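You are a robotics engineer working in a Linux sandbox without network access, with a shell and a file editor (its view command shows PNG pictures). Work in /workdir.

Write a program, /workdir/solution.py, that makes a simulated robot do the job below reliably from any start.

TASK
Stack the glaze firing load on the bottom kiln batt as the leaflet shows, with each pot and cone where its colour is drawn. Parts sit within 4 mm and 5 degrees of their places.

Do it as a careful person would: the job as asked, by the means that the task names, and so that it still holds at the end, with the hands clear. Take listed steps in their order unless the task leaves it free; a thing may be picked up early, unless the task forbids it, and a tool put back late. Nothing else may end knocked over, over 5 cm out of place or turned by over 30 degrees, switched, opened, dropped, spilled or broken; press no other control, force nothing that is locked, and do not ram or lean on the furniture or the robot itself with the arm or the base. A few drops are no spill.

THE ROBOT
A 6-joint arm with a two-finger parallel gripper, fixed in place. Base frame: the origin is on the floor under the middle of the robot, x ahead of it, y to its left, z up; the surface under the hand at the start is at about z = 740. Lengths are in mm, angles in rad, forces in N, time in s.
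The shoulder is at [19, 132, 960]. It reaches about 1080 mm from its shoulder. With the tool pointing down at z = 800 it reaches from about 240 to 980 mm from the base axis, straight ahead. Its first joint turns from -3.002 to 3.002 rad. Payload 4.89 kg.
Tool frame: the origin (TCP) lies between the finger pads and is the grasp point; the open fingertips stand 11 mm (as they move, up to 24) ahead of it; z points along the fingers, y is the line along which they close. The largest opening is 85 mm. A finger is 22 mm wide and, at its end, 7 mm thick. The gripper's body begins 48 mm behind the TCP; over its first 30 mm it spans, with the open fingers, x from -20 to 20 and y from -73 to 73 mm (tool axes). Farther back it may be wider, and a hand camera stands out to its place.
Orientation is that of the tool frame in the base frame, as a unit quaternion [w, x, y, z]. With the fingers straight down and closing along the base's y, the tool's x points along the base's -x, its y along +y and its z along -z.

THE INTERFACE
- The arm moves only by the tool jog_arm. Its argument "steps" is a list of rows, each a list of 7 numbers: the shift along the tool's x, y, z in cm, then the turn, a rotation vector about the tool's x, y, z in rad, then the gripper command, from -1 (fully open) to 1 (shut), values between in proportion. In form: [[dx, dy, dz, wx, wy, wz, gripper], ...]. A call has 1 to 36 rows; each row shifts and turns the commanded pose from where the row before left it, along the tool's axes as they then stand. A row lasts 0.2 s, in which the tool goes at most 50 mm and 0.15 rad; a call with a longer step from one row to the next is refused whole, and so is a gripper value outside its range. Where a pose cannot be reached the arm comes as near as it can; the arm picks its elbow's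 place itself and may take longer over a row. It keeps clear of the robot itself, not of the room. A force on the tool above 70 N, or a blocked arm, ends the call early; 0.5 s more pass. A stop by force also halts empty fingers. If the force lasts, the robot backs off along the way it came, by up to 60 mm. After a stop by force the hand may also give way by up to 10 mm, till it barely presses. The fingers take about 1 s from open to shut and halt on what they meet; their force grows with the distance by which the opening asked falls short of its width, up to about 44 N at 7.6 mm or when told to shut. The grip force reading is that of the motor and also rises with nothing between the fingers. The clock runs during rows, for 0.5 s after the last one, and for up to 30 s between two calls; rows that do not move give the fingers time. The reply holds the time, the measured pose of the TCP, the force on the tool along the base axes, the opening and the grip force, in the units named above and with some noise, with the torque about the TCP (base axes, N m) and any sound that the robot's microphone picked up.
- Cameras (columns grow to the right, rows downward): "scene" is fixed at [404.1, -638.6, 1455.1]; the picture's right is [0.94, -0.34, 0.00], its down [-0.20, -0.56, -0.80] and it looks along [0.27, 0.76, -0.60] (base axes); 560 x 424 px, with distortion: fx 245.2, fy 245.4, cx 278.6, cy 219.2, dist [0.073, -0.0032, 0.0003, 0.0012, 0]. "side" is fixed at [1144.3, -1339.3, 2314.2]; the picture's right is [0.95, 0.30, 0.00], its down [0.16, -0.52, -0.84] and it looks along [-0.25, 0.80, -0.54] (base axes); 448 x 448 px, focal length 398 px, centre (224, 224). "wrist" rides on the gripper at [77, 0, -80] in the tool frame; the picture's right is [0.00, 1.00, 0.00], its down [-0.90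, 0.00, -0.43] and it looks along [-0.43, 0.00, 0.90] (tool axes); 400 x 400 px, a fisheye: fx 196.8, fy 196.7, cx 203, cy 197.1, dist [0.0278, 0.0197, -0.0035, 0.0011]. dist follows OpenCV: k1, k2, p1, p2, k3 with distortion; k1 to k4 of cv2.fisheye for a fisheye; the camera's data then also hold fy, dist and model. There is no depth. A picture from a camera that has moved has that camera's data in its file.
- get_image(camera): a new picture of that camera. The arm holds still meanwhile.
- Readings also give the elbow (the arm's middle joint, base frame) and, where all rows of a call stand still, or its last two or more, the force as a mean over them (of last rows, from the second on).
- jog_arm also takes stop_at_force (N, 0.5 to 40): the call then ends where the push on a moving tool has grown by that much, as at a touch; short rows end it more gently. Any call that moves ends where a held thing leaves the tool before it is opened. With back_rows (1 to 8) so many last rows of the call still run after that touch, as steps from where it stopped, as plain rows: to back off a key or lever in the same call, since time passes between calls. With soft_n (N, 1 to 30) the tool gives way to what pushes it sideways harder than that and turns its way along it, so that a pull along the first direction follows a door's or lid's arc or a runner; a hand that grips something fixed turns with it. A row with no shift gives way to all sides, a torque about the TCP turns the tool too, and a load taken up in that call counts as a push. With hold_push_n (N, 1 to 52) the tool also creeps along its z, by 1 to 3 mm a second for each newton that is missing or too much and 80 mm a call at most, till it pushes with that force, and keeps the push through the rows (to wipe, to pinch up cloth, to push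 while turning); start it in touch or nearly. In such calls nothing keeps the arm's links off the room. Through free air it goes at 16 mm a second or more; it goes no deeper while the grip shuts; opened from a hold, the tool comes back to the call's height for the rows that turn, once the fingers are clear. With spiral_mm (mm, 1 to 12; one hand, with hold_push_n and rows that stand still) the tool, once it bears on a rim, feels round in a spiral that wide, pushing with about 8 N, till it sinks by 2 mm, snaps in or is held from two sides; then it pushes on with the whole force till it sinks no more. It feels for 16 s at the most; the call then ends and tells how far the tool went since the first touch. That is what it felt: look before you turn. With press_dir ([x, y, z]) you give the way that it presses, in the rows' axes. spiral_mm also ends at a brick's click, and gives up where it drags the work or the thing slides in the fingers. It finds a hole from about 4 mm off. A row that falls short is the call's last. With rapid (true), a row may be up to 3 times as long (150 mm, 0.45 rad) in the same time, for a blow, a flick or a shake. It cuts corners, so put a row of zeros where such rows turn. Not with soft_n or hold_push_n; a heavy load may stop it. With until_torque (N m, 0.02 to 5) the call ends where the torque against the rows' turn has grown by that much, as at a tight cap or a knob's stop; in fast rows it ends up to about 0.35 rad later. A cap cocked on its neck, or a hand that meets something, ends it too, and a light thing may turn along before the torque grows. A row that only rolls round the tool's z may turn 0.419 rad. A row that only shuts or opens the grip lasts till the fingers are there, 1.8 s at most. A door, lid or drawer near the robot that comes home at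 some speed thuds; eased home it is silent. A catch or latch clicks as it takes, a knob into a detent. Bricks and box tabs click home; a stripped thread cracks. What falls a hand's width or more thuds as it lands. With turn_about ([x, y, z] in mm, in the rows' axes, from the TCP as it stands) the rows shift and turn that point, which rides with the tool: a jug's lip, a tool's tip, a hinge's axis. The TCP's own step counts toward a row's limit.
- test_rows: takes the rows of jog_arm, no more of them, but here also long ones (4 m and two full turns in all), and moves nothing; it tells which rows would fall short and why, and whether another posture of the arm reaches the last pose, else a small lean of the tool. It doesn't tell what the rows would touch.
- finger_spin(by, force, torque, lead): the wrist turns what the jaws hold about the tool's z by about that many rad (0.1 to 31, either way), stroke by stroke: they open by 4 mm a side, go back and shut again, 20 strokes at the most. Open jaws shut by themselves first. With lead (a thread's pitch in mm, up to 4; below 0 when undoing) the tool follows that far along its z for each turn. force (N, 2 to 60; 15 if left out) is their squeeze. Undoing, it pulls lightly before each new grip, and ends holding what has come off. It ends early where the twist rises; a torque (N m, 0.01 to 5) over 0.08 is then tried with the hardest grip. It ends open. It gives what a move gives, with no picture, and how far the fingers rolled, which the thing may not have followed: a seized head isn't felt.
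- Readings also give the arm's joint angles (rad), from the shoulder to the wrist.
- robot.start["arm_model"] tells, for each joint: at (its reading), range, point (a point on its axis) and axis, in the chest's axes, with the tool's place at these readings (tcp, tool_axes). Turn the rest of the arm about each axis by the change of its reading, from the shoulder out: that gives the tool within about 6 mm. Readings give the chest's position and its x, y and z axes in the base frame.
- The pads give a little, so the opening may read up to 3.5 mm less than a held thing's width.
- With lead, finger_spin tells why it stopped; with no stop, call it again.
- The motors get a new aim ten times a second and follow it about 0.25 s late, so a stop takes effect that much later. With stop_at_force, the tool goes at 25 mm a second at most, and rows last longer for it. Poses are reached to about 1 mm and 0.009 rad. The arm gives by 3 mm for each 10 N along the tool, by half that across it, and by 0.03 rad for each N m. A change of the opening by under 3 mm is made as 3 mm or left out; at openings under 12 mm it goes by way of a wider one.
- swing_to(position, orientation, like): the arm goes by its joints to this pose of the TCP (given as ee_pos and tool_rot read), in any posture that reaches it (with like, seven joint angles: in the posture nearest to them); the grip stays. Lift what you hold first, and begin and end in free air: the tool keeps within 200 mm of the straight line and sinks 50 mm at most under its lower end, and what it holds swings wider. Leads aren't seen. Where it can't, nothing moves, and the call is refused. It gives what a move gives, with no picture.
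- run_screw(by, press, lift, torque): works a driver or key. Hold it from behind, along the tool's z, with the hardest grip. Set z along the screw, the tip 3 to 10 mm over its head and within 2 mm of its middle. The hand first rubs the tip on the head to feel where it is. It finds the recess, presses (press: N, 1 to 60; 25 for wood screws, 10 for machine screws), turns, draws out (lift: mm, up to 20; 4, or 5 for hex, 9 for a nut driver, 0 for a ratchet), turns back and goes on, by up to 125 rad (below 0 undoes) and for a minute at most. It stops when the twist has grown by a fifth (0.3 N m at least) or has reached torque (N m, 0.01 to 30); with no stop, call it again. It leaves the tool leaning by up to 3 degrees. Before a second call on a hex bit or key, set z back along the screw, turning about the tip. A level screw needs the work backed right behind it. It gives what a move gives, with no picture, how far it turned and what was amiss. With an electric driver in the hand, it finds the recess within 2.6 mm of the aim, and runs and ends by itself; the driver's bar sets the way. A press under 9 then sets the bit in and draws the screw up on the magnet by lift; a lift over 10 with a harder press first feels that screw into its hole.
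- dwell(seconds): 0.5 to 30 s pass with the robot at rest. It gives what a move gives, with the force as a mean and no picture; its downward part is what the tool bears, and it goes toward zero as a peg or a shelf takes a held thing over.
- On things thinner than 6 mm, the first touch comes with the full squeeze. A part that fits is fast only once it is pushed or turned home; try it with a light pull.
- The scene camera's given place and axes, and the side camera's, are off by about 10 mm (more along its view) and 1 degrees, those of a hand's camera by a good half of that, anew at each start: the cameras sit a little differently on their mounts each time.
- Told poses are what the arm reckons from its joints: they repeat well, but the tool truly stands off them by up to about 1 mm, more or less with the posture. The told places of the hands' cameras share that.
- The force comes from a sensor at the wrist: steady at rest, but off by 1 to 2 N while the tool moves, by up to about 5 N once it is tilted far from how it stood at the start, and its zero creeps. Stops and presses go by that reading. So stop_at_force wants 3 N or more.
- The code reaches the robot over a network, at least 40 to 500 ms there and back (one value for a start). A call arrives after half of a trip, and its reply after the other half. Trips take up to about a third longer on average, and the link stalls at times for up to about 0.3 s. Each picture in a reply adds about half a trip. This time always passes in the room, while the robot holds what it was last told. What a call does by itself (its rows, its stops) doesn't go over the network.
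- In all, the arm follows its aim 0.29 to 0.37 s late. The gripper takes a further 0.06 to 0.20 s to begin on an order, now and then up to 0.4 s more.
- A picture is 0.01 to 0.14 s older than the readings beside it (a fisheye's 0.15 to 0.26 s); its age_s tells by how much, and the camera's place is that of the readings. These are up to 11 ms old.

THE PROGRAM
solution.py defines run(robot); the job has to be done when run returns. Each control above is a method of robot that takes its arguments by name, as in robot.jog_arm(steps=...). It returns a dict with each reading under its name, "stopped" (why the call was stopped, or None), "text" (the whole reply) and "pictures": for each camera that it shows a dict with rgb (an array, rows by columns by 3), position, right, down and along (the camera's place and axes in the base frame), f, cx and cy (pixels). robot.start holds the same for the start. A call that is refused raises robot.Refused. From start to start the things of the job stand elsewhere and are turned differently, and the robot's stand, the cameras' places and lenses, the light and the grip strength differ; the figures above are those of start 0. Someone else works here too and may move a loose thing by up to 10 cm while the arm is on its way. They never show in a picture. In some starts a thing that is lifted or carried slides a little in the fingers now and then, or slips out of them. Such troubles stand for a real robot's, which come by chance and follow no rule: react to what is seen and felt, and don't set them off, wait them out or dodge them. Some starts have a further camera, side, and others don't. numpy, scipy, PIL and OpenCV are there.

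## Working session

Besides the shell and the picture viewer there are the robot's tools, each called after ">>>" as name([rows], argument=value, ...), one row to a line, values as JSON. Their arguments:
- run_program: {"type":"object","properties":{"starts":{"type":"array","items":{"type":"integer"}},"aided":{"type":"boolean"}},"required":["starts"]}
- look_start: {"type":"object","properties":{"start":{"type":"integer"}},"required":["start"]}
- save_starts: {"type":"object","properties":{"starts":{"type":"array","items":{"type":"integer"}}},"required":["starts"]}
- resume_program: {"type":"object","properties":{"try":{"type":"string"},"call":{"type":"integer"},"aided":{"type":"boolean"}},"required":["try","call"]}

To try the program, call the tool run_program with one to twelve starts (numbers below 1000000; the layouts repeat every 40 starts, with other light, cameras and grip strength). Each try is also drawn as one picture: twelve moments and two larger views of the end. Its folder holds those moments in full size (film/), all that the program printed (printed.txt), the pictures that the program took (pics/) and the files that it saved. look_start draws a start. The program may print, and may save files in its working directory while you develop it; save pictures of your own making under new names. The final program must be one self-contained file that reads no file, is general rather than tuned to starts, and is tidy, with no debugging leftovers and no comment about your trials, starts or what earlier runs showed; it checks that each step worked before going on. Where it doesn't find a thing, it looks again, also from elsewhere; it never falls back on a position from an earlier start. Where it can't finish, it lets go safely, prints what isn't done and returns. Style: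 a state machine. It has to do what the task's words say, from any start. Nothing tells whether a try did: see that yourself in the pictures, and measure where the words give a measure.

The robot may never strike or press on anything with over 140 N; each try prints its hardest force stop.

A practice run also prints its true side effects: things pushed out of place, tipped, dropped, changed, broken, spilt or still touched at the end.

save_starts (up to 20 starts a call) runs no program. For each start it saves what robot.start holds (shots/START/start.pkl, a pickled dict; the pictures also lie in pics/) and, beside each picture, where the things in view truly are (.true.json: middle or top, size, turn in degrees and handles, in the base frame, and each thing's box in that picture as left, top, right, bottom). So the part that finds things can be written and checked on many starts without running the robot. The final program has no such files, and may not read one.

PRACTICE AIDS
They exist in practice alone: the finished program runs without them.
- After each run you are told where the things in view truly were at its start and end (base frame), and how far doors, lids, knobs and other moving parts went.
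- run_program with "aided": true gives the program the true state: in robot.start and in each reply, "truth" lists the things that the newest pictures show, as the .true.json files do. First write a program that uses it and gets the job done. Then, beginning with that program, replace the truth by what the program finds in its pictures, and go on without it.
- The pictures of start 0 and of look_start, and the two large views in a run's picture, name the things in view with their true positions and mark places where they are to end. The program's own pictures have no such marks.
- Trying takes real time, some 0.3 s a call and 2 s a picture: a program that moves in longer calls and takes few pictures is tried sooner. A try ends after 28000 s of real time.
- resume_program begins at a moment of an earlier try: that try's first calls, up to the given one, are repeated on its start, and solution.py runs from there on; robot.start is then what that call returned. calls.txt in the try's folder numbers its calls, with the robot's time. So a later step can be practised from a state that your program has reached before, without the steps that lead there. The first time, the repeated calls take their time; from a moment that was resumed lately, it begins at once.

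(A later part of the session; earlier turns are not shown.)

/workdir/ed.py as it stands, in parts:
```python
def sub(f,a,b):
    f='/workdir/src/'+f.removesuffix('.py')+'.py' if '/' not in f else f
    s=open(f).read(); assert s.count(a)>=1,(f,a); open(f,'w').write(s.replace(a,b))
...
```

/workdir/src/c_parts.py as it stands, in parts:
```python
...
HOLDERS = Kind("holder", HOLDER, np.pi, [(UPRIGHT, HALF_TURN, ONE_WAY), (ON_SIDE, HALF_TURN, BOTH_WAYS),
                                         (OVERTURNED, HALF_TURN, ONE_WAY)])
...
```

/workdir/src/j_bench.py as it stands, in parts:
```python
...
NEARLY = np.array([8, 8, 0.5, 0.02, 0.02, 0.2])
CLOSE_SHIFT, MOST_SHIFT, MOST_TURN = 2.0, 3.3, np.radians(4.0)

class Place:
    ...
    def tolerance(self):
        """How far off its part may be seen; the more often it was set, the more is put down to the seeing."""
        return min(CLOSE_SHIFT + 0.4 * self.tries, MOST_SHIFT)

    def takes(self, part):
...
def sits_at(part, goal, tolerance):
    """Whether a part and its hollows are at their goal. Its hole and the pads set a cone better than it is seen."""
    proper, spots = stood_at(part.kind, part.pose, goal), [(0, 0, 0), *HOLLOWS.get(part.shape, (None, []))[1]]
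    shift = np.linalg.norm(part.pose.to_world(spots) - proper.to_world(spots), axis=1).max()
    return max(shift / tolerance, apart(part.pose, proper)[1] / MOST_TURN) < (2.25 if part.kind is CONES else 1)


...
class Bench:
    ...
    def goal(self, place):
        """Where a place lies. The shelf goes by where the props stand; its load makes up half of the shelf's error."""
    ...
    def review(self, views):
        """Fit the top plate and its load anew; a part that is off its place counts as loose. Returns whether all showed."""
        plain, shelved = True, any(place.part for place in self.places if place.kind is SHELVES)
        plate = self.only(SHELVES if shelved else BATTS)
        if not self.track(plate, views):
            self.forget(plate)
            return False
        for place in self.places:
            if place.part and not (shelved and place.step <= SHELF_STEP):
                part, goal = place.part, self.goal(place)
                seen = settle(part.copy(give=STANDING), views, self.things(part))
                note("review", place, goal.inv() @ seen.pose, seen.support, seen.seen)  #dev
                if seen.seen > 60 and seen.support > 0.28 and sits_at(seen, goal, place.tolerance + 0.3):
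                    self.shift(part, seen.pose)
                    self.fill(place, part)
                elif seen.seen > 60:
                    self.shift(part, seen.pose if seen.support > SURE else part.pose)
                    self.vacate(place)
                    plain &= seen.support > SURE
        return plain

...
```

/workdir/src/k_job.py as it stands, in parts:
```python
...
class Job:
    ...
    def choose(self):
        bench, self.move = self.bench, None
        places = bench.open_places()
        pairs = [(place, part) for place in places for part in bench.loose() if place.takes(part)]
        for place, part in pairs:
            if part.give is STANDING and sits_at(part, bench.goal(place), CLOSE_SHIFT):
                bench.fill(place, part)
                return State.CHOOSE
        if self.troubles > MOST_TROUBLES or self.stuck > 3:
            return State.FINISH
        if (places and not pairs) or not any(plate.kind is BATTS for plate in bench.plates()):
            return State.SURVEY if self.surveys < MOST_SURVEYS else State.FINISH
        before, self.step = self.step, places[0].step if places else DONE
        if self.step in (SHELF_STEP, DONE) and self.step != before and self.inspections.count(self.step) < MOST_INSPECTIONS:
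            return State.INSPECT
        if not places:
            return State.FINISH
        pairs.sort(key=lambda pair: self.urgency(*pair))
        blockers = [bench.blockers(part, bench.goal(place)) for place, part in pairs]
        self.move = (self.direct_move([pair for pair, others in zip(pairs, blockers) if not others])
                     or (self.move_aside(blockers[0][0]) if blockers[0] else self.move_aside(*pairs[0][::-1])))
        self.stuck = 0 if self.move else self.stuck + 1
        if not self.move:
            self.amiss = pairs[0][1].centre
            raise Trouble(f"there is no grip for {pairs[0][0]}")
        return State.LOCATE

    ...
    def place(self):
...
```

```bash
cd /workdir && cat src/a_geo.py src/c_parts.py src/h_plan.py
```

```text
import copy
from collections import namedtuple
from enum import Enum
from functools import lru_cache
from itertools import product, takewhile

import cv2
import numpy as np
from scipy import ndimage
from scipy.spatial import ConvexHull, cKDTree
from scipy.spatial.transform import Rotation

# ---------------------------------------------------------------- geometry

UP, LEVEL_PART = np.array([0.0, 0.0, 1.0]), np.array([1.0, 1.0, 0.0])
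TABLE_Z = 740.0


def unit(v):
    v = np.asarray(v, float)
    return v / (np.linalg.norm(v, axis=-1, keepdims=True) + 1e-12)


def rot(vector):
    return Rotation.from_rotvec(np.asarray(vector, float)).as_matrix()


def rotvec(R):
    return Rotation.from_matrix(R).as_rotvec()


def rot_z(angle):
    c, s = np.cos(angle), np.sin(angle)
    return np.array([[c, -s, 0.0], [s, c, 0.0], [0.0, 0.0, 1.0]])


def heading(angle):
    return np.array([np.cos(angle), np.sin(angle), 0.0])


def angle_between(a, b):
    return float(np.arccos(np.clip(unit(a) @ unit(b), -1, 1)))


def cost_of(option):
    return option[0]


def wrap(angle, period=2 * np.pi):
    return (angle + period / 2) % period - period / 2


class Pose:
    """A rigid frame: rotation R and origin p."""

    def __init__(self, R=None, p=(0, 0, 0)):
        self.R = np.eye(3) if R is None else np.asarray(R, float)
        self.p = np.asarray(p, float)

    def __matmul__(self, other):
        return Pose(self.R @ other.R, self.R @ other.p + self.p)

    def inv(self):
        return Pose(self.R.T, -self.R.T @ self.p)

    def to_world(self, points):
        return np.asarray(points, float) @ self.R.T + self.p

    def to_local(self, points):
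        return (np.asarray(points, float) - self.p) @ self.R

    def shifted(self, shift):
        return Pose(self.R, self.p + shift)

    def turned(self, vector, pivot):
        """Turned by a rotation vector about a point."""
        return Pose(rot(vector), pivot) @ self.shifted(-pivot)

    def nudged(self, twist):
        """Shifted by twist[:3] and turned by twist[3:], both in its own axes."""
        return Pose(self.R @ rot(twist[3:]), self.p + self.R @ twist[:3])

    @property
    def yaw(self):
        return float(np.arctan2(self.R[1, 0], self.R[0, 0]))

    @property
    def tilt(self):
        return angle_between(self.R[:, 2], UP)


def between(a, b, share):
    return Pose(a.R @ rot(share * rotvec(a.R.T @ b.R)), a.p + share * (b.p - a.p))


def apart(a, b):
    """The distance and the angle between two poses."""
    return float(np.linalg.norm(a.p - b.p)), float(np.arccos(np.clip((np.trace(a.R.T @ b.R) - 1) / 2, -1, 1)))


def flat_pose(x, y, z, yaw=0.0):
    return Pose(rot_z(yaw), (x, y, z))


def tool_rotation(yaw, lean=0.0, lean_yaw=None):
    """Fingers down with the camera looking towards yaw; they lean towards lean_yaw."""
    towards = heading(yaw if lean_yaw is None else lean_yaw)
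    return rot(np.cross(towards, UP) * lean) @ rot_z(yaw) @ np.diag([-1.0, 1.0, -1.0])


# ---------------------------------------------------------------- the arm

ARM_FOOT, STAND_RADIUS, STAND_TOP = np.array([60.0, 0.0, 960.0]), 255.0, 815.0
UPPER_ARM, FOREARM, WRIST_LINK, WRIST_TO_TCP = 425.0, 392.0, 100.0, 242.1
UPPER_ARM_SIDE, FOREARM_SIDE, WRIST_SIDE = 138.0, 7.0, 134.0
JOINT_LOW = np.array([-2.9, -1.6, 0.22, -1.1, 0.3, -2.98])
JOINT_HIGH = np.array([2.9, 1.9, 2.7, 4.7, 2.84, 2.98])


def joints_for(tool, leeway=0.0):
    """The six joint angles for a tool pose (elbow up), or None if out of reach."""
    z = tool.R[:, 2]
    wrist = tool.p - WRIST_TO_TCP * z - ARM_FOOT
    span = np.hypot(wrist[0], wrist[1])
    if span < WRIST_SIDE + 60:
        return None
    base = np.arctan2(wrist[1], wrist[0]) - np.arcsin(WRIST_SIDE / span)
    out, side = heading(base), heading(base + np.pi / 2)
    link = unit(np.cross(z, side))
    end = wrist - WRIST_LINK * link
    r, h = end @ out, end[2]
    cos_bend = (r * r + h * h - UPPER_ARM ** 2 - FOREARM ** 2) / (2 * UPPER_ARM * FOREARM)
    if abs(cos_bend) > 1:
        return None
    bend = np.arccos(cos_bend)
    lift = np.arctan2(r, h) - np.arctan2(FOREARM * np.sin(bend), UPPER_ARM + FOREARM * cos_bend)
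    pitch = lift + bend + np.arctan2(link[2], link @ out)
    across = np.cross(link, z)
    roll = np.arctan2(np.cross(across, tool.R[:, 1]) @ z, across @ tool.R[:, 1])
    q = np.array([base, lift, bend, wrap(pitch - 1.8) + 1.8, angle_between(side, z), roll])
    return q if np.all(q > JOINT_LOW - leeway) and np.all(q < JOINT_HIGH + leeway) else None


def arm_points(q):
    """Elbow and forearm's end in the arm's plane, its normal, the wrist's centre and the tool."""
    out, side = heading(q[0]), heading(q[0] + np.pi / 2)
    elbow = ARM_FOOT + UPPER_ARM * (np.sin(q[1]) * out + np.cos(q[1]) * UP)
    end = elbow + FOREARM * (np.sin(q[1] + q[2]) * out + np.cos(q[1] + q[2]) * UP)
    rise = q[3] - q[1] - q[2]
    link = np.cos(rise) * out + np.sin(rise) * UP
    wrist = end + WRIST_SIDE * side + WRIST_LINK * link
    z = np.cos(q[4]) * side + np.sin(q[4]) * np.cross(side, link)
    across = np.cross(link, z)
    y = np.cos(q[5]) * across + np.sin(q[5]) * np.cross(z, across)
    tool = Pose(np.column_stack([np.cross(y, z), y, z]), wrist + WRIST_TO_TCP * z)
    return elbow, end, side, wrist, tool
from b_shape import *
# ---------------------------------------------------------------- the parts
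# Each part's frame lies in the middle of its underside; y points to the back of the drawings.

BOARD_Z = TABLE_Z + 9.0
BATT_THICK, SHELF_THICK, HOLDER_THICK = 12.0, 8.0, 16.0
PROP_HEIGHT, SETTER_FLOOR, HOLDER_FLOOR, CONE_SIDE = 65.5, 5.0, 4.0, 15.76
SETTER_SPOTS = [(-60.0, 32.0), (0.0, -36.0), (60.0, 32.0)]
STUD_SPOTS = [(0.0, 58.0), (-88.0, -58.0), (88.0, -58.0)]
SHELF_POT_SPOTS = [(-66.0, 36.0), (66.0, 36.0)]
FINGER_HOLES = [(-27.0, 0.0), (27.0, 0.0)]
HOLDER_SPOT = (0.0, -48.0)
CONE_SPOTS = [(-36.0, 0.0), (0.0, 0.0), (36.0, 0.0)]

BOARD = Shape([box(-124, 124, -159, 159, 0, BOARD_Z - TABLE_Z)], spacing=10.0)
BATTENS = Shape([box(x - 5, x + 5, -70, 70, -20, 0) for x in (-70, 70)], spacing=4.0)
RACK = Shape([box(-76, 76, -14, 14, 0, 11)], spacing=4.0)
BATT = Shape([box(-110, 110, -80, 80, 0, BATT_THICK)],
             [(ring(30.75, BATT_THICK, spot, 48), PRINT, FLAT) for spot in SETTER_SPOTS], 5.0)
SHELF = Shape([box(-105, 105, -75, 75, 0, SHELF_THICK)],
              [(ring(20.75, SHELF_THICK, spot), PRINT, FLAT) for spot in SHELF_POT_SPOTS]
              + [(rectangle(-55.7, 55.7, -65.7, -30.3, SHELF_THICK), PRINT, FLAT)]
              + [(ring(15.5, SHELF_THICK, spot), CREASE, FLAT) for spot in FINGER_HOLES]
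              + [(ring(6.5, SHELF_THICK, spot, 20), CREASE, FLAT) for spot in STUD_SPOTS], 4.0)
SETTER = Shape([turned((25.4, 0), (25.6, 10.8))],
               [(ring(21.4, 10.3), CREASE, NEAR_SIDE), (ring(19.55, 6.8), PRINT, INNER_WALL)])
POT = Shape([turned((15.4, 0), (21.5, 35.5)), turned((23, 34), (23, 43.3))], [(ring(20, 44.2), CREASE, FLAT)])
STEM = Shape([turned((13, 0), (13, PROP_HEIGHT))])
SPIGOT = Shape([turned((5.5, PROP_HEIGHT - 1), (5.4, 70.5), (3.8, 73), count=18)])
PROP = Shape(STEM.pieces + SPIGOT.pieces, [(ring(7, 0, count=18), CREASE, FLAT)])
HOLDER = Shape([box(-52, 52, -14, 14, 0, HOLDER_THICK)],
               [(ring(9.7, HOLDER_THICK, spot, 24), CREASE, FLAT) for spot in CONE_SPOTS])
CONE = Shape([turned((9.1, 0), (9.1, 26), (3.8, 58), count=3, phase=-np.pi / 2)], spacing=2.0)

# For the parts that bear others in hollows: what goes in, and where it stands.
HOLLOWS = {HOLDER: (CONE, [(*spot, HOLDER_FLOOR) for spot in CONE_SPOTS]), SETTER: (POT, [(0, 0, SETTER_FLOOR)])}

# The leaflet's frame lies in the middle of its lower edge, with y up the page and z out of it.
LEAFLET_SLOPE = np.radians(60.0)
LEAFLET = Shape([box(-210, 210, 0, 302, -2, 0),
                 [(x, y, z) for x in (-208, 208) for y, z in ((3, -3), (200, -3), (72, -130))],
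                 [(x, y, z) for x in (-210, 210) for y, z in ((0, -3), (2, -2), (97, -170), (99, -169))]],
                [(rectangle(x0, x1, y0, y1, 0), PRINT, FLAT) for x0, x1, y0, y1 in (
                    (-201, 201, 8.3, 270.5), (-201, 201, 95.5, 183.5), (-100.5, 100.5, 95.5, 270.5),
                    (0, 201, 8.3, 270.5))], 8.0)


class Rest:
    """A way for a part to lie.

    The headings differ in bulk and are searched for; the turns, added to them, only show in the edges.
    """

    def __init__(self, shape, turn, headings, turns):
        self.R, self.middle = rot(turn), shape.middle
        self.lift = -(shape.corners @ self.R[2]).min()
        self.headings, self.turns = headings, turns

    def pose(self, yaw, floor=0.0):
        """The part's pose with its middle over the origin."""
        R = rot_z(yaw) @ self.R
        return Pose(R, [*(-R @ self.middle)[:2], floor + self.lift])

    def like(self, pose, floor):
        """The pose of this sort that is most like the given one."""
        axis = 0 if abs(self.R[2, 2]) > 0.9 else 2
        yaw = np.arctan2(*pose.R[1::-1, axis]) - np.arctan2(*self.R[1::-1, axis])
        return self.pose(yaw, floor).shifted(pose.to_world(self.middle) * LEVEL_PART)


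class Kind:
    """A sort of part: its shape, the ways it may lie (the proper one first) and its symmetry about z."""

    def __init__(self, name, shape, period, rests):
        self.name, self.shape, self.period = name, shape, period
        self.rests = [Rest(shape, *rest) for rest in rests]


ONE_WAY, BOTH_WAYS, HALF_TURN, FULL_TURN = [0.0], [0.0, np.pi], np.arange(12) * np.pi / 12, np.arange(36) * np.pi / 18
UPRIGHT, ON_SIDE, OVERTURNED, ROUND = (0, 0, 0), (np.pi / 2, 0, 0), (np.pi, 0, 0), 0.0
BOARDS = Kind("board", BOARD, np.pi, [(UPRIGHT, FULL_TURN[:18], ONE_WAY)])
BATTS = Kind("batt", BATT, 2 * np.pi, [(UPRIGHT, FULL_TURN[:18], BOTH_WAYS)])
SHELVES = Kind("shelf", SHELF, 2 * np.pi, [(UPRIGHT, FULL_TURN[:18], BOTH_WAYS)])
SETTERS = Kind("setter", SETTER, ROUND, [(UPRIGHT, ONE_WAY, ONE_WAY), (OVERTURNED, ONE_WAY, ONE_WAY)])
POTS = Kind("pot", POT, ROUND, [(UPRIGHT, ONE_WAY, ONE_WAY), ((1.35, 0, 0), ONE_WAY, FULL_TURN[::6]),
                                (OVERTURNED, ONE_WAY, ONE_WAY)])
PROPS = Kind("prop", PROP, ROUND, [(UPRIGHT, ONE_WAY, ONE_WAY), (ON_SIDE, HALF_TURN, BOTH_WAYS)])
HOLDERS = Kind("holder", HOLDER, np.pi, [(UPRIGHT, HALF_TURN, ONE_WAY), (ON_SIDE, HALF_TURN, BOTH_WAYS),
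                                         (OVERTURNED, HALF_TURN, ONE_WAY)])
CONES = Kind("cone", CONE, 2 * np.pi / 3, [(UPRIGHT, ONE_WAY, HALF_TURN[:8:2]),
                                           ((-np.pi / 2, 0, 0), HALF_TURN, BOTH_WAYS)])
from g_search import *
# ---------------------------------------------------------------- keeping clear


@lru_cache(maxsize=None)
def hand_shape(opening):
    return Shape(hand_pieces(opening), spacing=5.0)


def arm_balls(q):
    """Centres and radii of balls that fill the arm, the gripper's body and the camera."""
    elbow, end, side, wrist, tool = arm_points(q)
    z, link = tool.R[:, 2], unit(wrist - end - WRIST_SIDE * side)
    shoulder, upper_arm = ARM_FOOT + UPPER_ARM_SIDE * side, elbow - ARM_FOOT
    rods = [(shoulder, shoulder + 0.75 * upper_arm, (73, 73), 16),
            (shoulder + 0.75 * upper_arm, shoulder + upper_arm, (73, 80), 8),
            (elbow + 15 * side, elbow + 170 * side, (71, 71), 7),
            (elbow + FOREARM_SIDE * side, end + FOREARM_SIDE * side, (71, 49), 18),
            (end - 10 * side, end + WRIST_SIDE * side, (48, 48), 7),
            (end + WRIST_SIDE * side - 20 * link, wrist + 20 * link, (48, 48), 7),
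            (wrist - 20 * z, tool.p - 110 * z, (48, 44), 8),
            (tool.to_world((80, 0, -92)), tool.to_world((45, 0, -130)), (29, 29), 3)]
    return (np.vstack([np.linspace(a, b, count) for a, b, _, count in rods]),
            np.concatenate([np.linspace(*radii, count) for _, _, radii, count in rods]))


class Room:
    """The things to keep clear of. With slack, the hand and the arm may come that much closer to them."""

    def __init__(self, bodies, slack=0.0):
        skins = [body.pose.to_world(body.shape.skin) for body in bodies]
        self.leaflets = [body for body in bodies if body.shape is LEAFLET]
        self.slabs = [body for body in bodies if body.shape.radius > 70 and body.shape is not LEAFLET]
        self.small = np.vstack([np.zeros((0, 3))] + [skin for skin, body in zip(skins, bodies) if body.shape.radius <= 70])
        self.tree, self.slack = cKDTree(np.vstack([np.zeros((1, 3))] + skins)), slack

    def arm_gap(self, q):
        centres, radii = arm_balls(q)
        distances = self.tree.query(centres, distance_upper_bound=125)[0]
        stand = np.maximum(np.hypot(centres[:, 0], centres[:, 1]) - STAND_RADIUS, centres[:, 2] - STAND_TOP)
        return float((np.min([distances, stand, centres[:, 2] - TABLE_Z], axis=0) - radii).min())

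    def gaps(self, body):
        """A body's distance from small things, from the leaflet and from slabs or the table."""
        near = self.small[np.abs(self.small - body.centre).max(1) < body.shape.radius + 15]
        skin = body.pose.to_world(body.shape.skin)
        low = skin[skin[:, 2] < max([TABLE_Z] + [slab.top for slab in self.slabs]) + 25]
        return (body.gap(near).min(initial=40.0),
                min([40.0] + [leaflet.gap(skin).min() for leaflet in self.leaflets]),
                min([skin[:, 2].min() - TABLE_Z] + [slab.gap(low).min(initial=40.0) for slab in self.slabs]))

    def tightness(self, tool, opening):
        """A cost for having the hand there: infinite if that is out of reach or touches something."""
        q = joints_for(tool, 0.03 * self.slack)
        arm = -np.inf if q is None else self.arm_gap(q) + self.slack
        if arm < 3:
            return np.inf
        small, leaflet, slab = np.add(self.gaps(Body(hand_shape(round(opening)), tool)), self.slack)
        if small < 2 or leaflet < 5 or slab < 1:
            return np.inf
        return (2.0 * np.exp(-(small - 2) / 4) + 2.0 * np.exp(-(min(arm, leaflet) - 3) / 7) + 0.3 * np.exp(-slab)
                + 2.0 * np.exp(-(q[2] - JOINT_LOW[2]) / 0.15) + 0.5 * np.exp(-(JOINT_HIGH[5] - abs(q[5])) / 0.1))

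    def column(self, tool, opening):
        """The cost of coming straight down to a pose."""
        cost = 0.0
        for rise in (0, 18, 45, 80):
            cost = max(cost, self.tightness(tool.shifted(rise * UP), opening))
            if cost == np.inf:
                break
        return cost


# ---------------------------------------------------------------- choosing a grip

EVERY_WAY = np.radians(np.arange(0, 360, 15))
LEANS = np.radians([0, 8, 16, 24, 32, 40, 50, 60, 75, 90, 105, 120, 135, 150, 180])
LET_GO = 12.0

# A way to set the pads on a part, at a height and a place along the hand's heading. That spot lies at a depth
# from the fingertips or, without a depth, as high as their lowest corner and by toe towards that corner.
Way = namedtuple("Way", "cost height depth place toe", defaults=(None, 0.0, 7.0))

# For each kind: the headings of the hand, its greatest lean, the width, and the ways.
GRIPS = {
    SETTERS: (EVERY_WAY, 0.9, 51.0, [Way(0.0, 2.0), Way(0.8, 4.5), Way(0.5, 2.0, toe=0.0), Way(1.5, 2.0, toe=-7.0)]),
    POTS: (EVERY_WAY, np.pi, 46.0, [Way(0.0, 39, 12), Way(0.5, 39, 6)]),
    PROPS: (EVERY_WAY, np.pi, 26.0, [Way(0.0, 48, 14), Way(0.3, 48, 5), Way(0.6, 57, 8), Way(0.8, 34, 5)]),
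    SHELVES: (np.radians([90, 270]), 0.3, 31.5, [Way(0.0, -5.0, toe=0.0), Way(1.0, 1.5, toe=0.0)]),
    HOLDERS: (BOTH_WAYS, 0.9, 28.0, [Way(0.0, 2.0), Way(1.0, 6.0), Way(2.0, 9.5)]
              + [Way(abs(place - 6) / 20, 2.0, place=place) for place in (-42, -32, -18, 18, 32, 42)]),
    CONES: (np.radians([0, 60, 120, 180, 240, 300]), 0.9, 13.5, [Way(0.0, 15.0, toe=4.0), Way(1.0, 19.0)]),
}


class Grip:
    """A way to hold a part: hold is the part's pose in the tool frame.

    A rough grip only serves to put a part where it can be taken properly. For more reach the fingers may come
    askew and turn the part about the upright as they shut.
    """

    def __init__(self, kind, yaw, lean, way, skew=0.0, rough=False):
        self.width, self.rough, self.skew = GRIPS[kind][2], rough, abs(skew)
        self.opening = (self.width + 22 * abs(np.sin(skew))) / np.cos(skew) + LET_GO + 2
        self.cost = way.cost + 1.2 * min(abs(lean), 1.0) ** 1.5 + 2 * abs(skew) + 2 * rough
        self.sort = (way, lean) if kind.period == ROUND else (way, lean, yaw)
        R, tip = tool_rotation(yaw, lean), fingertip(self.width)
        spot = way.place * heading(yaw) + way.height * UP
        if kind is CONES:
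            spot += 2.25 * np.cos(3 * yaw) * heading(yaw - np.pi / 2)
        if way.depth is None:
            pad = R @ (way.toe * np.clip(lean / 0.45, -1, 1), 0, tip - 4)
            pad[2] = min((R @ (x, 0, tip))[2] for x in (-11, 11))
        else:
            pad = R @ (0, 0, tip - way.depth)
        self.hold, self.approach = Pose(R, spot - pad).inv(), Pose(R, spot - pad).turned((0, 0, skew), spot)


@lru_cache(maxsize=None)
def grips_for(kind):
    yaws, most_lean, _, ways = GRIPS[kind]
    leans = [sign * lean for lean in LEANS if lean <= most_lean for sign in ((1, -1) if 0 < lean < np.pi else (1,))]
    return [Grip(kind, *choice) for choice in product(yaws, leans, ways)]


@lru_cache(maxsize=None)
def rough_grips_for(kind):
    """For a far holder, and for a lying cone, which the pads' corners take just above the floor."""
    if kind is CONES:
        return [Grip(kind, yaw, lean, Way(0.0, 21 - 22 * np.sin(lean), place=3.3 - 4 * np.sin(lean), toe=-11.0), rough=True)
                for yaw in np.radians([90, 210, 330]) for lean in np.radians([35, 45, 55, 70, 90])]
    ways = [Way(abs(place) / 25, 2.0, place=place) for place in (-42, -30, -15, 0, 15, 30, 42)]
    skews = np.radians([0, 15, -15, 28, -28, 38, -38])
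    choices = product(BOTH_WAYS, np.radians([24, -24, 34, -34, 44, -44]), ways, skews)
    return [Grip(kind, yaw, lean, way, skew, rough=True) for yaw, lean, way, skew in choices
            if kind is HOLDERS and abs(way.place) + 26 * abs(np.sin(skew)) < 50]


def equivalents(kind, pose):
    """The poses in which a part of this kind would look the same."""
    turns = EVERY_WAY if kind.period == ROUND else np.arange(0, 2 * np.pi - 0.1, kind.period)
    return [pose @ flat_pose(0, 0, 0, turn) for turn in turns]


def levelled(part):
    """The part's pose; a round one is spun till its y axis lies level."""
    if part.kind.period != ROUND or part.pose.tilt < 0.05:
        return part.pose
    up = part.pose.R[2]
    return part.pose @ flat_pose(0, 0, 0, np.arctan2(up[1], up[0]))


def handy(tool):
    """Whether the fingers point downward and close about level."""
    return tool.R[2, 2] < -0.4 and abs(tool.R[2, 1]) < 0.6


def best_setting(kind, goal, grip, room, hold=None, roll=0.0):
    """The cheapest tool pose that puts a part in this grip at the goal, as (cost, tool)."""
    best, opening = (np.inf, None), grip.opening if grip.rough else grip.width + LET_GO
    tools = [pose @ (hold or grip.hold).inv() for pose in equivalents(kind, goal)]
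    joints = [joints_for(tool, 0.03 * room.slack) if handy(tool) else None for tool in tools]
    options = [(0.15 * abs(q[5] - roll), tool) for q, tool in zip(joints, tools) if q is not None]
    for cost, tool in sorted(options, key=cost_of):
        if cost + 0.1 < best[0]:
            best = min(best, (cost + room.column(tool, opening), tool), key=cost_of)
    return best


def can_shut(part, grip, tool, room):
    """Whether the fingers, which reach farther as they shut, and the part that they turn keep clear of the room."""
    return (all(room.tightness(tool, opening) < np.inf for opening in (grip.width, (grip.width + grip.opening) / 2))
            and not (grip.rough and min(room.gaps(Body(part.shape, (tool @ grip.hold).shifted(3 * UP)))) < 1))


def plan_move(part, goals, grips, others, shunned=()):
    """The cheapest grip that takes the part and sets it at one of the goals, which are given with their costs.

    Returns (cost, grip, tool at the part, goal).
    """
    here, pose = Room(others if part.kind is SHELVES else [*others, part]), levelled(part)
    there, shutting = Room([other for other in others if not rides_on(other, part)]), Room(others, 1.0)
    options, settings, best = [], {}, (np.inf, None, None, None)
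    for grip in grips:
        tool = pose @ grip.approach
        if handy(tool) and joints_for(tool) is not None:
            options.append((grip.cost + 3 * abs(tool.R[2, 1]) + 1.5 * shunned.count(grip), grip, tool))
    for cost, grip, tool in sorted(options, key=cost_of):
        if cost + 0.8 * min(map(cost_of, settings.values()), default=0.0) + 0.15 > best[0]:
            break
        if cost + settings.get(grip.sort, [0.0])[0] < best[0]:
            cost += here.column(tool, grip.opening)
            if cost < best[0] and can_shut(part, grip, tool, shutting):
                if grip.sort not in settings:
                    settings[grip.sort] = min([(extra + best_setting(part.kind, goal, grip, there)[0], goal)
                                               for extra, goal in goals], key=cost_of, default=(np.inf, None))
                best = min(best, (cost + settings[grip.sort][0], grip, tool, settings[grip.sort][1]), key=cost_of)
    return best


# The shut fingertips in a holder's end hole; spot is where their lowest edge lies in the holder's frame.
Hook = namedtuple("Hook", "spot opening hold", defaults=(1.0, None))


def trailed(pose, x, shift):
    """Where a holder gets to when it is drawn by the point x on its axis: it trails like a cart."""
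    for _ in range(10):
        hook, axle = pose.to_world((x, 0, 0)) + shift / 10, pose.to_world((-0.7 * x, 0, 0))
        pose = flat_pose(*hook, np.arctan2(*(np.sign(x) * (hook - axle))[1::-1])) @ flat_pose(-x, 0, 0)
    return pose


def plan_drag(part, others):
    """The cheapest way to draw a far holder nearer. Returns (cost, hook, tool at the part, goal)."""
    room, best = Room(others), (np.inf, None, None, None)
    flat = flat_pose(*part.pose.p[:2], part.pose.to_world(HOLDER.corners[:4])[:, 2].max(), part.pose.yaw)

    def clear(pose):
        small, _, slab = room.gaps(Body(HOLDER, pose.shifted(3 * UP)))
        return small > 14 and slab > 1

    for (x, _), (depth, short) in product(CONE_SPOTS[::2], ((5.0, 0.0), (3.0, 3.3), (2.0, 4.5))):
        hole = part.pose.to_world((x, 0, HOLDER_THICK - depth))
        out = np.arctan2(*(hole - ARM_FOOT)[1::-1])
        spot, draws = hole - short * heading(out), [-length * heading(out) for length in (10, 15, 20, 25, 30, 40)]
        for draw in takewhile(lambda one: clear(trailed(flat, x, one)), draws):
            for turn, lean, back in product(np.arange(-0.5, 0.6, 0.125), np.arange(0.45, 0.95, 0.1), BOTH_WAYS):
                R = tool_rotation(out + turn + back, lean, out + turn)
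                edge = min((R @ (side, 0, fingertip(0)) for side in (-11, 11)), key=lambda corner: corner[2])
                cost, tool = abs(turn) + abs(lean - 0.6) + short / 2 + 4 - np.linalg.norm(draw) / 10, Pose(R, spot - edge)
                if cost < best[0]:
                    cost += max(room.column(tool, 0), room.column(tool.shifted(draw), 0))
                    best = min(best, (cost, Hook(part.pose.to_local(spot)), tool, trailed(flat, x, draw)), key=cost_of)
    return best


# ---------------------------------------------------------------- routes and places to look from

CRUISING_Z = BOARD_Z + 80.0


def straight(a, b):
    distance, angle = apart(a, b)
    count = int(max(distance / 20, angle / 0.08)) + 1
    return [between(a, b, (index + 1) / count) for index in range(count)]


def swing(a, b):
    """The poses on the way from a to b when all joints turn evenly."""
    first, last = joints_for(a, 0.12), joints_for(b, 0.12)
    count = int(max(apart(a, b)[0] / 18, np.abs(last - first).max() / 0.08)) + 1
    return [arm_points(q)[4] for q in np.linspace(first, last, count + 1)[1:-1]] + [b]


def raised(tool, height):
    """The pose lifted to a height, and drawn in if that is needed to reach it."""
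    inward = unit((ARM_FOOT - tool.p) * LEVEL_PART)
    for back in range(0, 260, 20):
        pose = tool.shifted(max(0.0, height - tool.p[2]) * UP + back * inward)
        if joints_for(pose, 0.12) is not None:
            return pose
    return None


def find_route(start, goal, room, opening, load=None):
    """A clear way, as low as may be: straight up, round by the joints and straight down. None if there is none."""

    def gaps(tool):
        q = joints_for(tool, 0.12)
        if q is None:
            return np.full(4, -np.inf)
        around = room.gaps(Body(hand_shape(round(opening)), tool))
        if load:
            around = np.minimum(around, room.gaps(Body(load[0], tool @ load[1])))
        return np.array([room.arm_gap(q), *around])

    needed = np.minimum([8, 15, 15, 15], np.minimum(gaps(start), gaps(goal)) - 1.5)
    hanging = max(tool.p[2] - Body(load[0], tool @ load[1]).bottom for tool in (start, goal)) if load else 24.0
    for lift in (0, 30, 60, 100, 160, 240, 330):
        height = max(min(start.p[2], goal.p[2]), CRUISING_Z + hanging) + lift
        up, over = raised(start, height), raised(goal, height)
        if up is not None and over is not None:
            path = straight(start, up) + swing(up, over) + straight(over, goal)
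            if all(np.all(gaps(pose) >= needed) for pose in path):
                return path
    return None


def find_vantage(arm, point, distance, bodies, seen_from=(), facing=None):
    """A pose that shows a point, from another side than the given eyes did. None if there is none."""
    room, mount, out = Room(bodies), arm.camera.mount, np.arctan2(*(point - ARM_FOOT)[1::-1])
    screens = [body for body in bodies if body.gap(point) > 8]
    options = []
    for yaw in EVERY_WAY:
        for lean, towards in ((0, 0), (0.3, out), (0.55, out), (0.35, yaw)):
            R = tool_rotation(yaw, lean, towards)
            for back, farther in ((0, 0), (0, 70), (70, 0), (140, 0), (0, 160)):
                eye = point - R @ mount.R[:, 2] * (distance + farther) - back * heading(out)
                tool = Pose(R, eye - R @ mount.p)
                q = joints_for(tool) if min(eye[2], tool.p[2]) > 865 else None
                if q is not None:
                    cost = 0.6 * lean + (back + farther) / 90 + np.abs(q - arm.joints) @ [0.5, 0.3, 0.3, 0.2, 0.3, 0.2]
                    cost += sum(2.5 * np.exp(-(angle_between(eye - point, old - point) / 0.5) ** 2) for old in seen_from)
                    cost += 0 if facing is None else 4 * angle_between(eye - point, facing) ** 2
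                    options.append((cost, tool, eye))
    best = (np.inf, None)
    for cost, tool, eye in sorted(options, key=cost_of):
        if cost > best[0]:
            break
        if not Body(hand_shape(85), tool).hides(point[None], eye, 12)[0]:
            cost += 2 * room.tightness(tool, 85) + 3 * any(body.hides(point[None], eye)[0] for body in screens)
            best = min(best, (cost, tool), key=cost_of)
    return best[1]
```

```bash
cd /workdir && cp -r src src_014 && cat ed.py && python - <<'EOF'
from ed import *
sub('j_bench','''        return min(CLOSE_SHIFT + 0.4 * self.tries, MOST_SHIFT)
''','''        return min((HOLDER_SHIFT if self.kind is HOLDERS else CLOSE_SHIFT) + 0.4 * self.tries, MOST_SHIFT)
''')
sub('j_bench','CLOSE_SHIFT, MOST_SHIFT, MOST_TURN = 2.0, 3.3, np.radians(4.0)','HOLDER_SHIFT, CLOSE_SHIFT, MOST_SHIFT, MOST_TURN = 1.0, 2.0, 3.3, np.radians(4.0)')
sub('j_bench','sits_at(seen, goal, place.tolerance + 0.3)','sits_at(seen, goal, max(place.tolerance, CLOSE_SHIFT) + 0.3)')
sub('k_job','sits_at(part, bench.goal(place), CLOSE_SHIFT)','sits_at(part, bench.goal(place), min(place.tolerance, CLOSE_SHIFT))')
EOF
grep -n "check\b\|check " runs/014_start*/notes.txt | head -5; grep -h -A1 "track holder" runs/014_start*/notes.txt | head -60; cat t_end.py
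```

```text
def sub(f,a,b):
    f='/workdir/src/'+f.removesuffix('.py')+'.py' if '/' not in f else f
    s=open(f).read(); assert s.count(a)>=1,(f,a); open(f,'w').write(s.replace(a,b))
def between(f,a,b,new):
    f='/workdir/src/'+f.removesuffix('.py')+'.py' if '/' not in f else f
    s=open(f).read(); i=s.index(a); j=s.index(b,i+1) if b else len(s); open(f,'w').write(s[:i]+new+s[j:])
runs/014_start102/notes.txt:10: 45  193 recheck white shelf <739.1 298.7 769.1 y88.7 t0.1> 0.70 1645
runs/014_start102/notes.txt:52: 58  420 check <0.4 0.5 -0.0 y-148.8 t0.0> 0.77 95
runs/014_start102/notes.txt:67: 71  488 check <1.0 0.4 -0.0 y-101.9 t0.0> 0.67 89
runs/014_start102/notes.txt:77: 85  543 recheck blue pot <830.4 -264.0 748.9 y98.9 t0.4> 0.68 212
runs/014_start102/notes.txt:79: 85  543 recheck teal pot <833.7 -358.3 748.8 y59.2 t0.2> 0.58 358
263 1511 track holder <-0.4 0.1 0.0 y0.0 t0.0> 0.88 196
265 1519 in hand True [0.10 0.01 0.01] -0.12 0.73 31 13.60
265 1520 track holder <-0.0 0.3 0.0 y-0.0 t0.0> 0.81 160
267 1538 probe 0 True [0.70 -0.24 0.18] [0.10 -0.20 0.90]
--
270 1548 track holder <0.2 -0.1 0.0 y-0.0 t0.0> 0.85 193
270 1548 check <1.1 2.4 0.0 y2.9 t0.0> 0.59 79
--
279 1592 track holder <-0.1 -0.1 0.0 y0.1 t0.0> 0.85 205
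281 1601 in hand True [0.10 -0.08 0.01] -0.01 0.74 31 13.60
281 1601 track holder <0.1 0.2 0.0 y-0.0 t0.0> 0.77 180
285 1625 probe 0 True [0.26 0.52 0.21] [0.00 -0.40 1.30]
--
288 1634 track holder <-0.1 0.0 0.0 y-0.1 t0.0> 0.85 192
288 1634 check <0.4 1.9 0.0 y121.6 t0.0> 0.70 79
--
297 1674 track holder <-0.2 -0.3 0.0 y0.1 t0.0> 0.66 150
299 1683 in hand True [0.12 -0.03 -0.00] 0.12 0.70 22 13.60
299 1683 track holder <0.0 0.1 0.0 y-0.1 t0.0> 0.63 116
300 1699 probe 0 True [0.32 0.01 0.95] [-0.30 -0.10 1.00]
--
303 1707 track holder <-0.3 0.4 0.0 y0.4 t0.0> 0.67 143
303 1707 check <1.5 0.7 -0.0 y119.0 t0.0> 0.82 79
--
292 1597 track holder <0.2 -0.7 -0.0 y0.2 t0.0> 0.87 180
294 1605 in hand True [-0.02 -0.10 -0.02] 0.51 0.73 24 13.50
294 1605 track holder <0.1 0.5 -0.0 y-0.0 t0.0> 0.81 152
296 1623 probe 0 True [0.03 0.33 0.86] [0.10 -0.40 0.70]
--
299 1631 track holder <-0.4 -0.0 -0.0 y0.0 t0.0> 0.83 188
299 1631 check <1.2 -0.7 0.0 y124.3 t0.0> 0.87 55
--
308 1671 track holder <-0.2 -0.1 0.0 y-0.0 t0.0> 0.80 79
310 1680 in hand True [-0.08 0.03 -0.01] 0.42 0.73 21 13.50
310 1680 track holder <-0.2 0.0 0.0 y-0.1 t0.0> 0.75 62
312 1697 probe 0 True [-0.16 -0.00 0.76] [0.80 -0.40 0.80]
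--
315 1703 track holder <0.2 0.5 0.0 y0.1 t0.0> 0.73 153
315 1704 check <-0.1 -0.0 -0.0 y1.4 t0.0> 0.74 74
--
324 1734 track holder <0.1 -0.3 0.0 y-0.1 t0.0> 0.73 152
326 1741 in hand True [0.07 -0.09 -0.00] -0.01 0.59 29 13.50
326 1741 track holder <0.4 -0.1 -0.0 y0.1 t0.0> 0.60 120
330 1751 probe 0 True [-0.41 -0.28 10.31] [0.40 -1.10 0.00]
--
333 1756 track holder <0.1 0.2 -0.0 y-0.2 t0.0> 0.69 149
335 1766 probe 1 True [-0.06 0.01 0.53] [0.20 -1.00 0.90]
--
338 1771 track holder <0.3 0.2 0.0 y-0.2 t0.0> 0.68 141
338 1771 check <-0.7 -0.3 -0.0 y1.9 t0.0> 0.79 79
--
279 1634 track holder <-0.4 -0.1 0.0 y-0.4 t0.0> 0.83 180
281 1643 in hand True [-0.06 0.01 -0.00] 0.00 0.63 25 13.50
281 1643 track holder <0.5 -0.1 0.0 y-0.0 t0.0> 0.75 154
285 1665 probe 0 True [0.25 -0.08 0.49] [-0.20 -0.10 1.10]
--
288 1675 track holder <0.2 0.7 0.0 y0.2 t0.0> 0.81 189
288 1675 check <-0.6 -1.5 0.0 y-2.2 t0.0> 0.77 79
--
298 1729 track holder <-0.6 1.1 0.0 y-1.0 t0.0> 0.62 73
"""Errors of the finished load: from a run's aided log, or from 'truly, at the end' lines pasted into a file."""
import sys,pickle,re,numpy as np
def errors(T):
    b=[t for t in T if 'batt' in t[0]][0]; a=np.radians(b[2]); R=np.array([[np.cos(a),np.sin(a)],[-np.sin(a),np.cos(a)]])
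    S=[(-60,32),(0,-36),(60,32)]
    W={'setter':(S,757),'prop':([(0,58),(-88,-58),(88,-58)],788),'blue':([S[0]],779),'yellow':([S[1]],779),'teal':([S[2]],779),'pink':([(-66,36)],848),'green':([(66,36)],848),
       'shelf':([(0,0)],822),'holder':([(0,-48)],834),'red':([(-36,-48)],860),'white':([(0,-48)],860),'grey':([(36,-48)],860)}
    out=[]
    for n,c,y,*r in T:
        k=next((k for k in W if k in n),None)
        if not k: continue
        p=R@(np.array(c[:2])-b[1][:2])
        if 'firing' in n: t=np.radians(y-b[2]); p=p+2.27*np.array([-np.sin(t),np.cos(t)])
        d=min(np.hypot(*(p-s)) for s in W[k][0]); per={'shelf':360,'holder':180}.get(k,120 if 'firing' in n else 0)
        turn=(y-b[2]+per/2)%per-per/2 if per else 0
        out.append((k,round(float(d),1),round(c[2]-W[k][1]),round(turn),r[0] if r else 0))
    return out
def show(name,T):
    E=errors(T); print(name,len(E),'worst',max((e[1],e[0]) for e in E),'dz',max(abs(e[2]) for e in E),'turn',max((abs(e[3]),e[0]) for e in E),'tilt',max(e[4] for e in E))
for r in sys.argv[1:]:
    if r.endswith('.txt'):
        for l in open(r):
            if 'middle' in l: show(l.split()[0],[(n.strip(),list(map(float,c.split(','))),float(y)) for n,c,y in re.findall(r'([a-z ]+) middle \[([^\]]+)\], turned ([-\d.]+)',l.split(':')[-1])])
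        continue
    st,L,*_=pickle.load(open(r+'/log.pkl','rb')); T={}
    for n,k,o in [l for l in L if l[0]=='get_image'][-3:]:
        for t in o.get('truth',[]): T[t['name'],tuple(t['centre'])]=(t['name'],t['centre'],t['yaw'],t['tilt'])
    show(r,list(T.values()))
```

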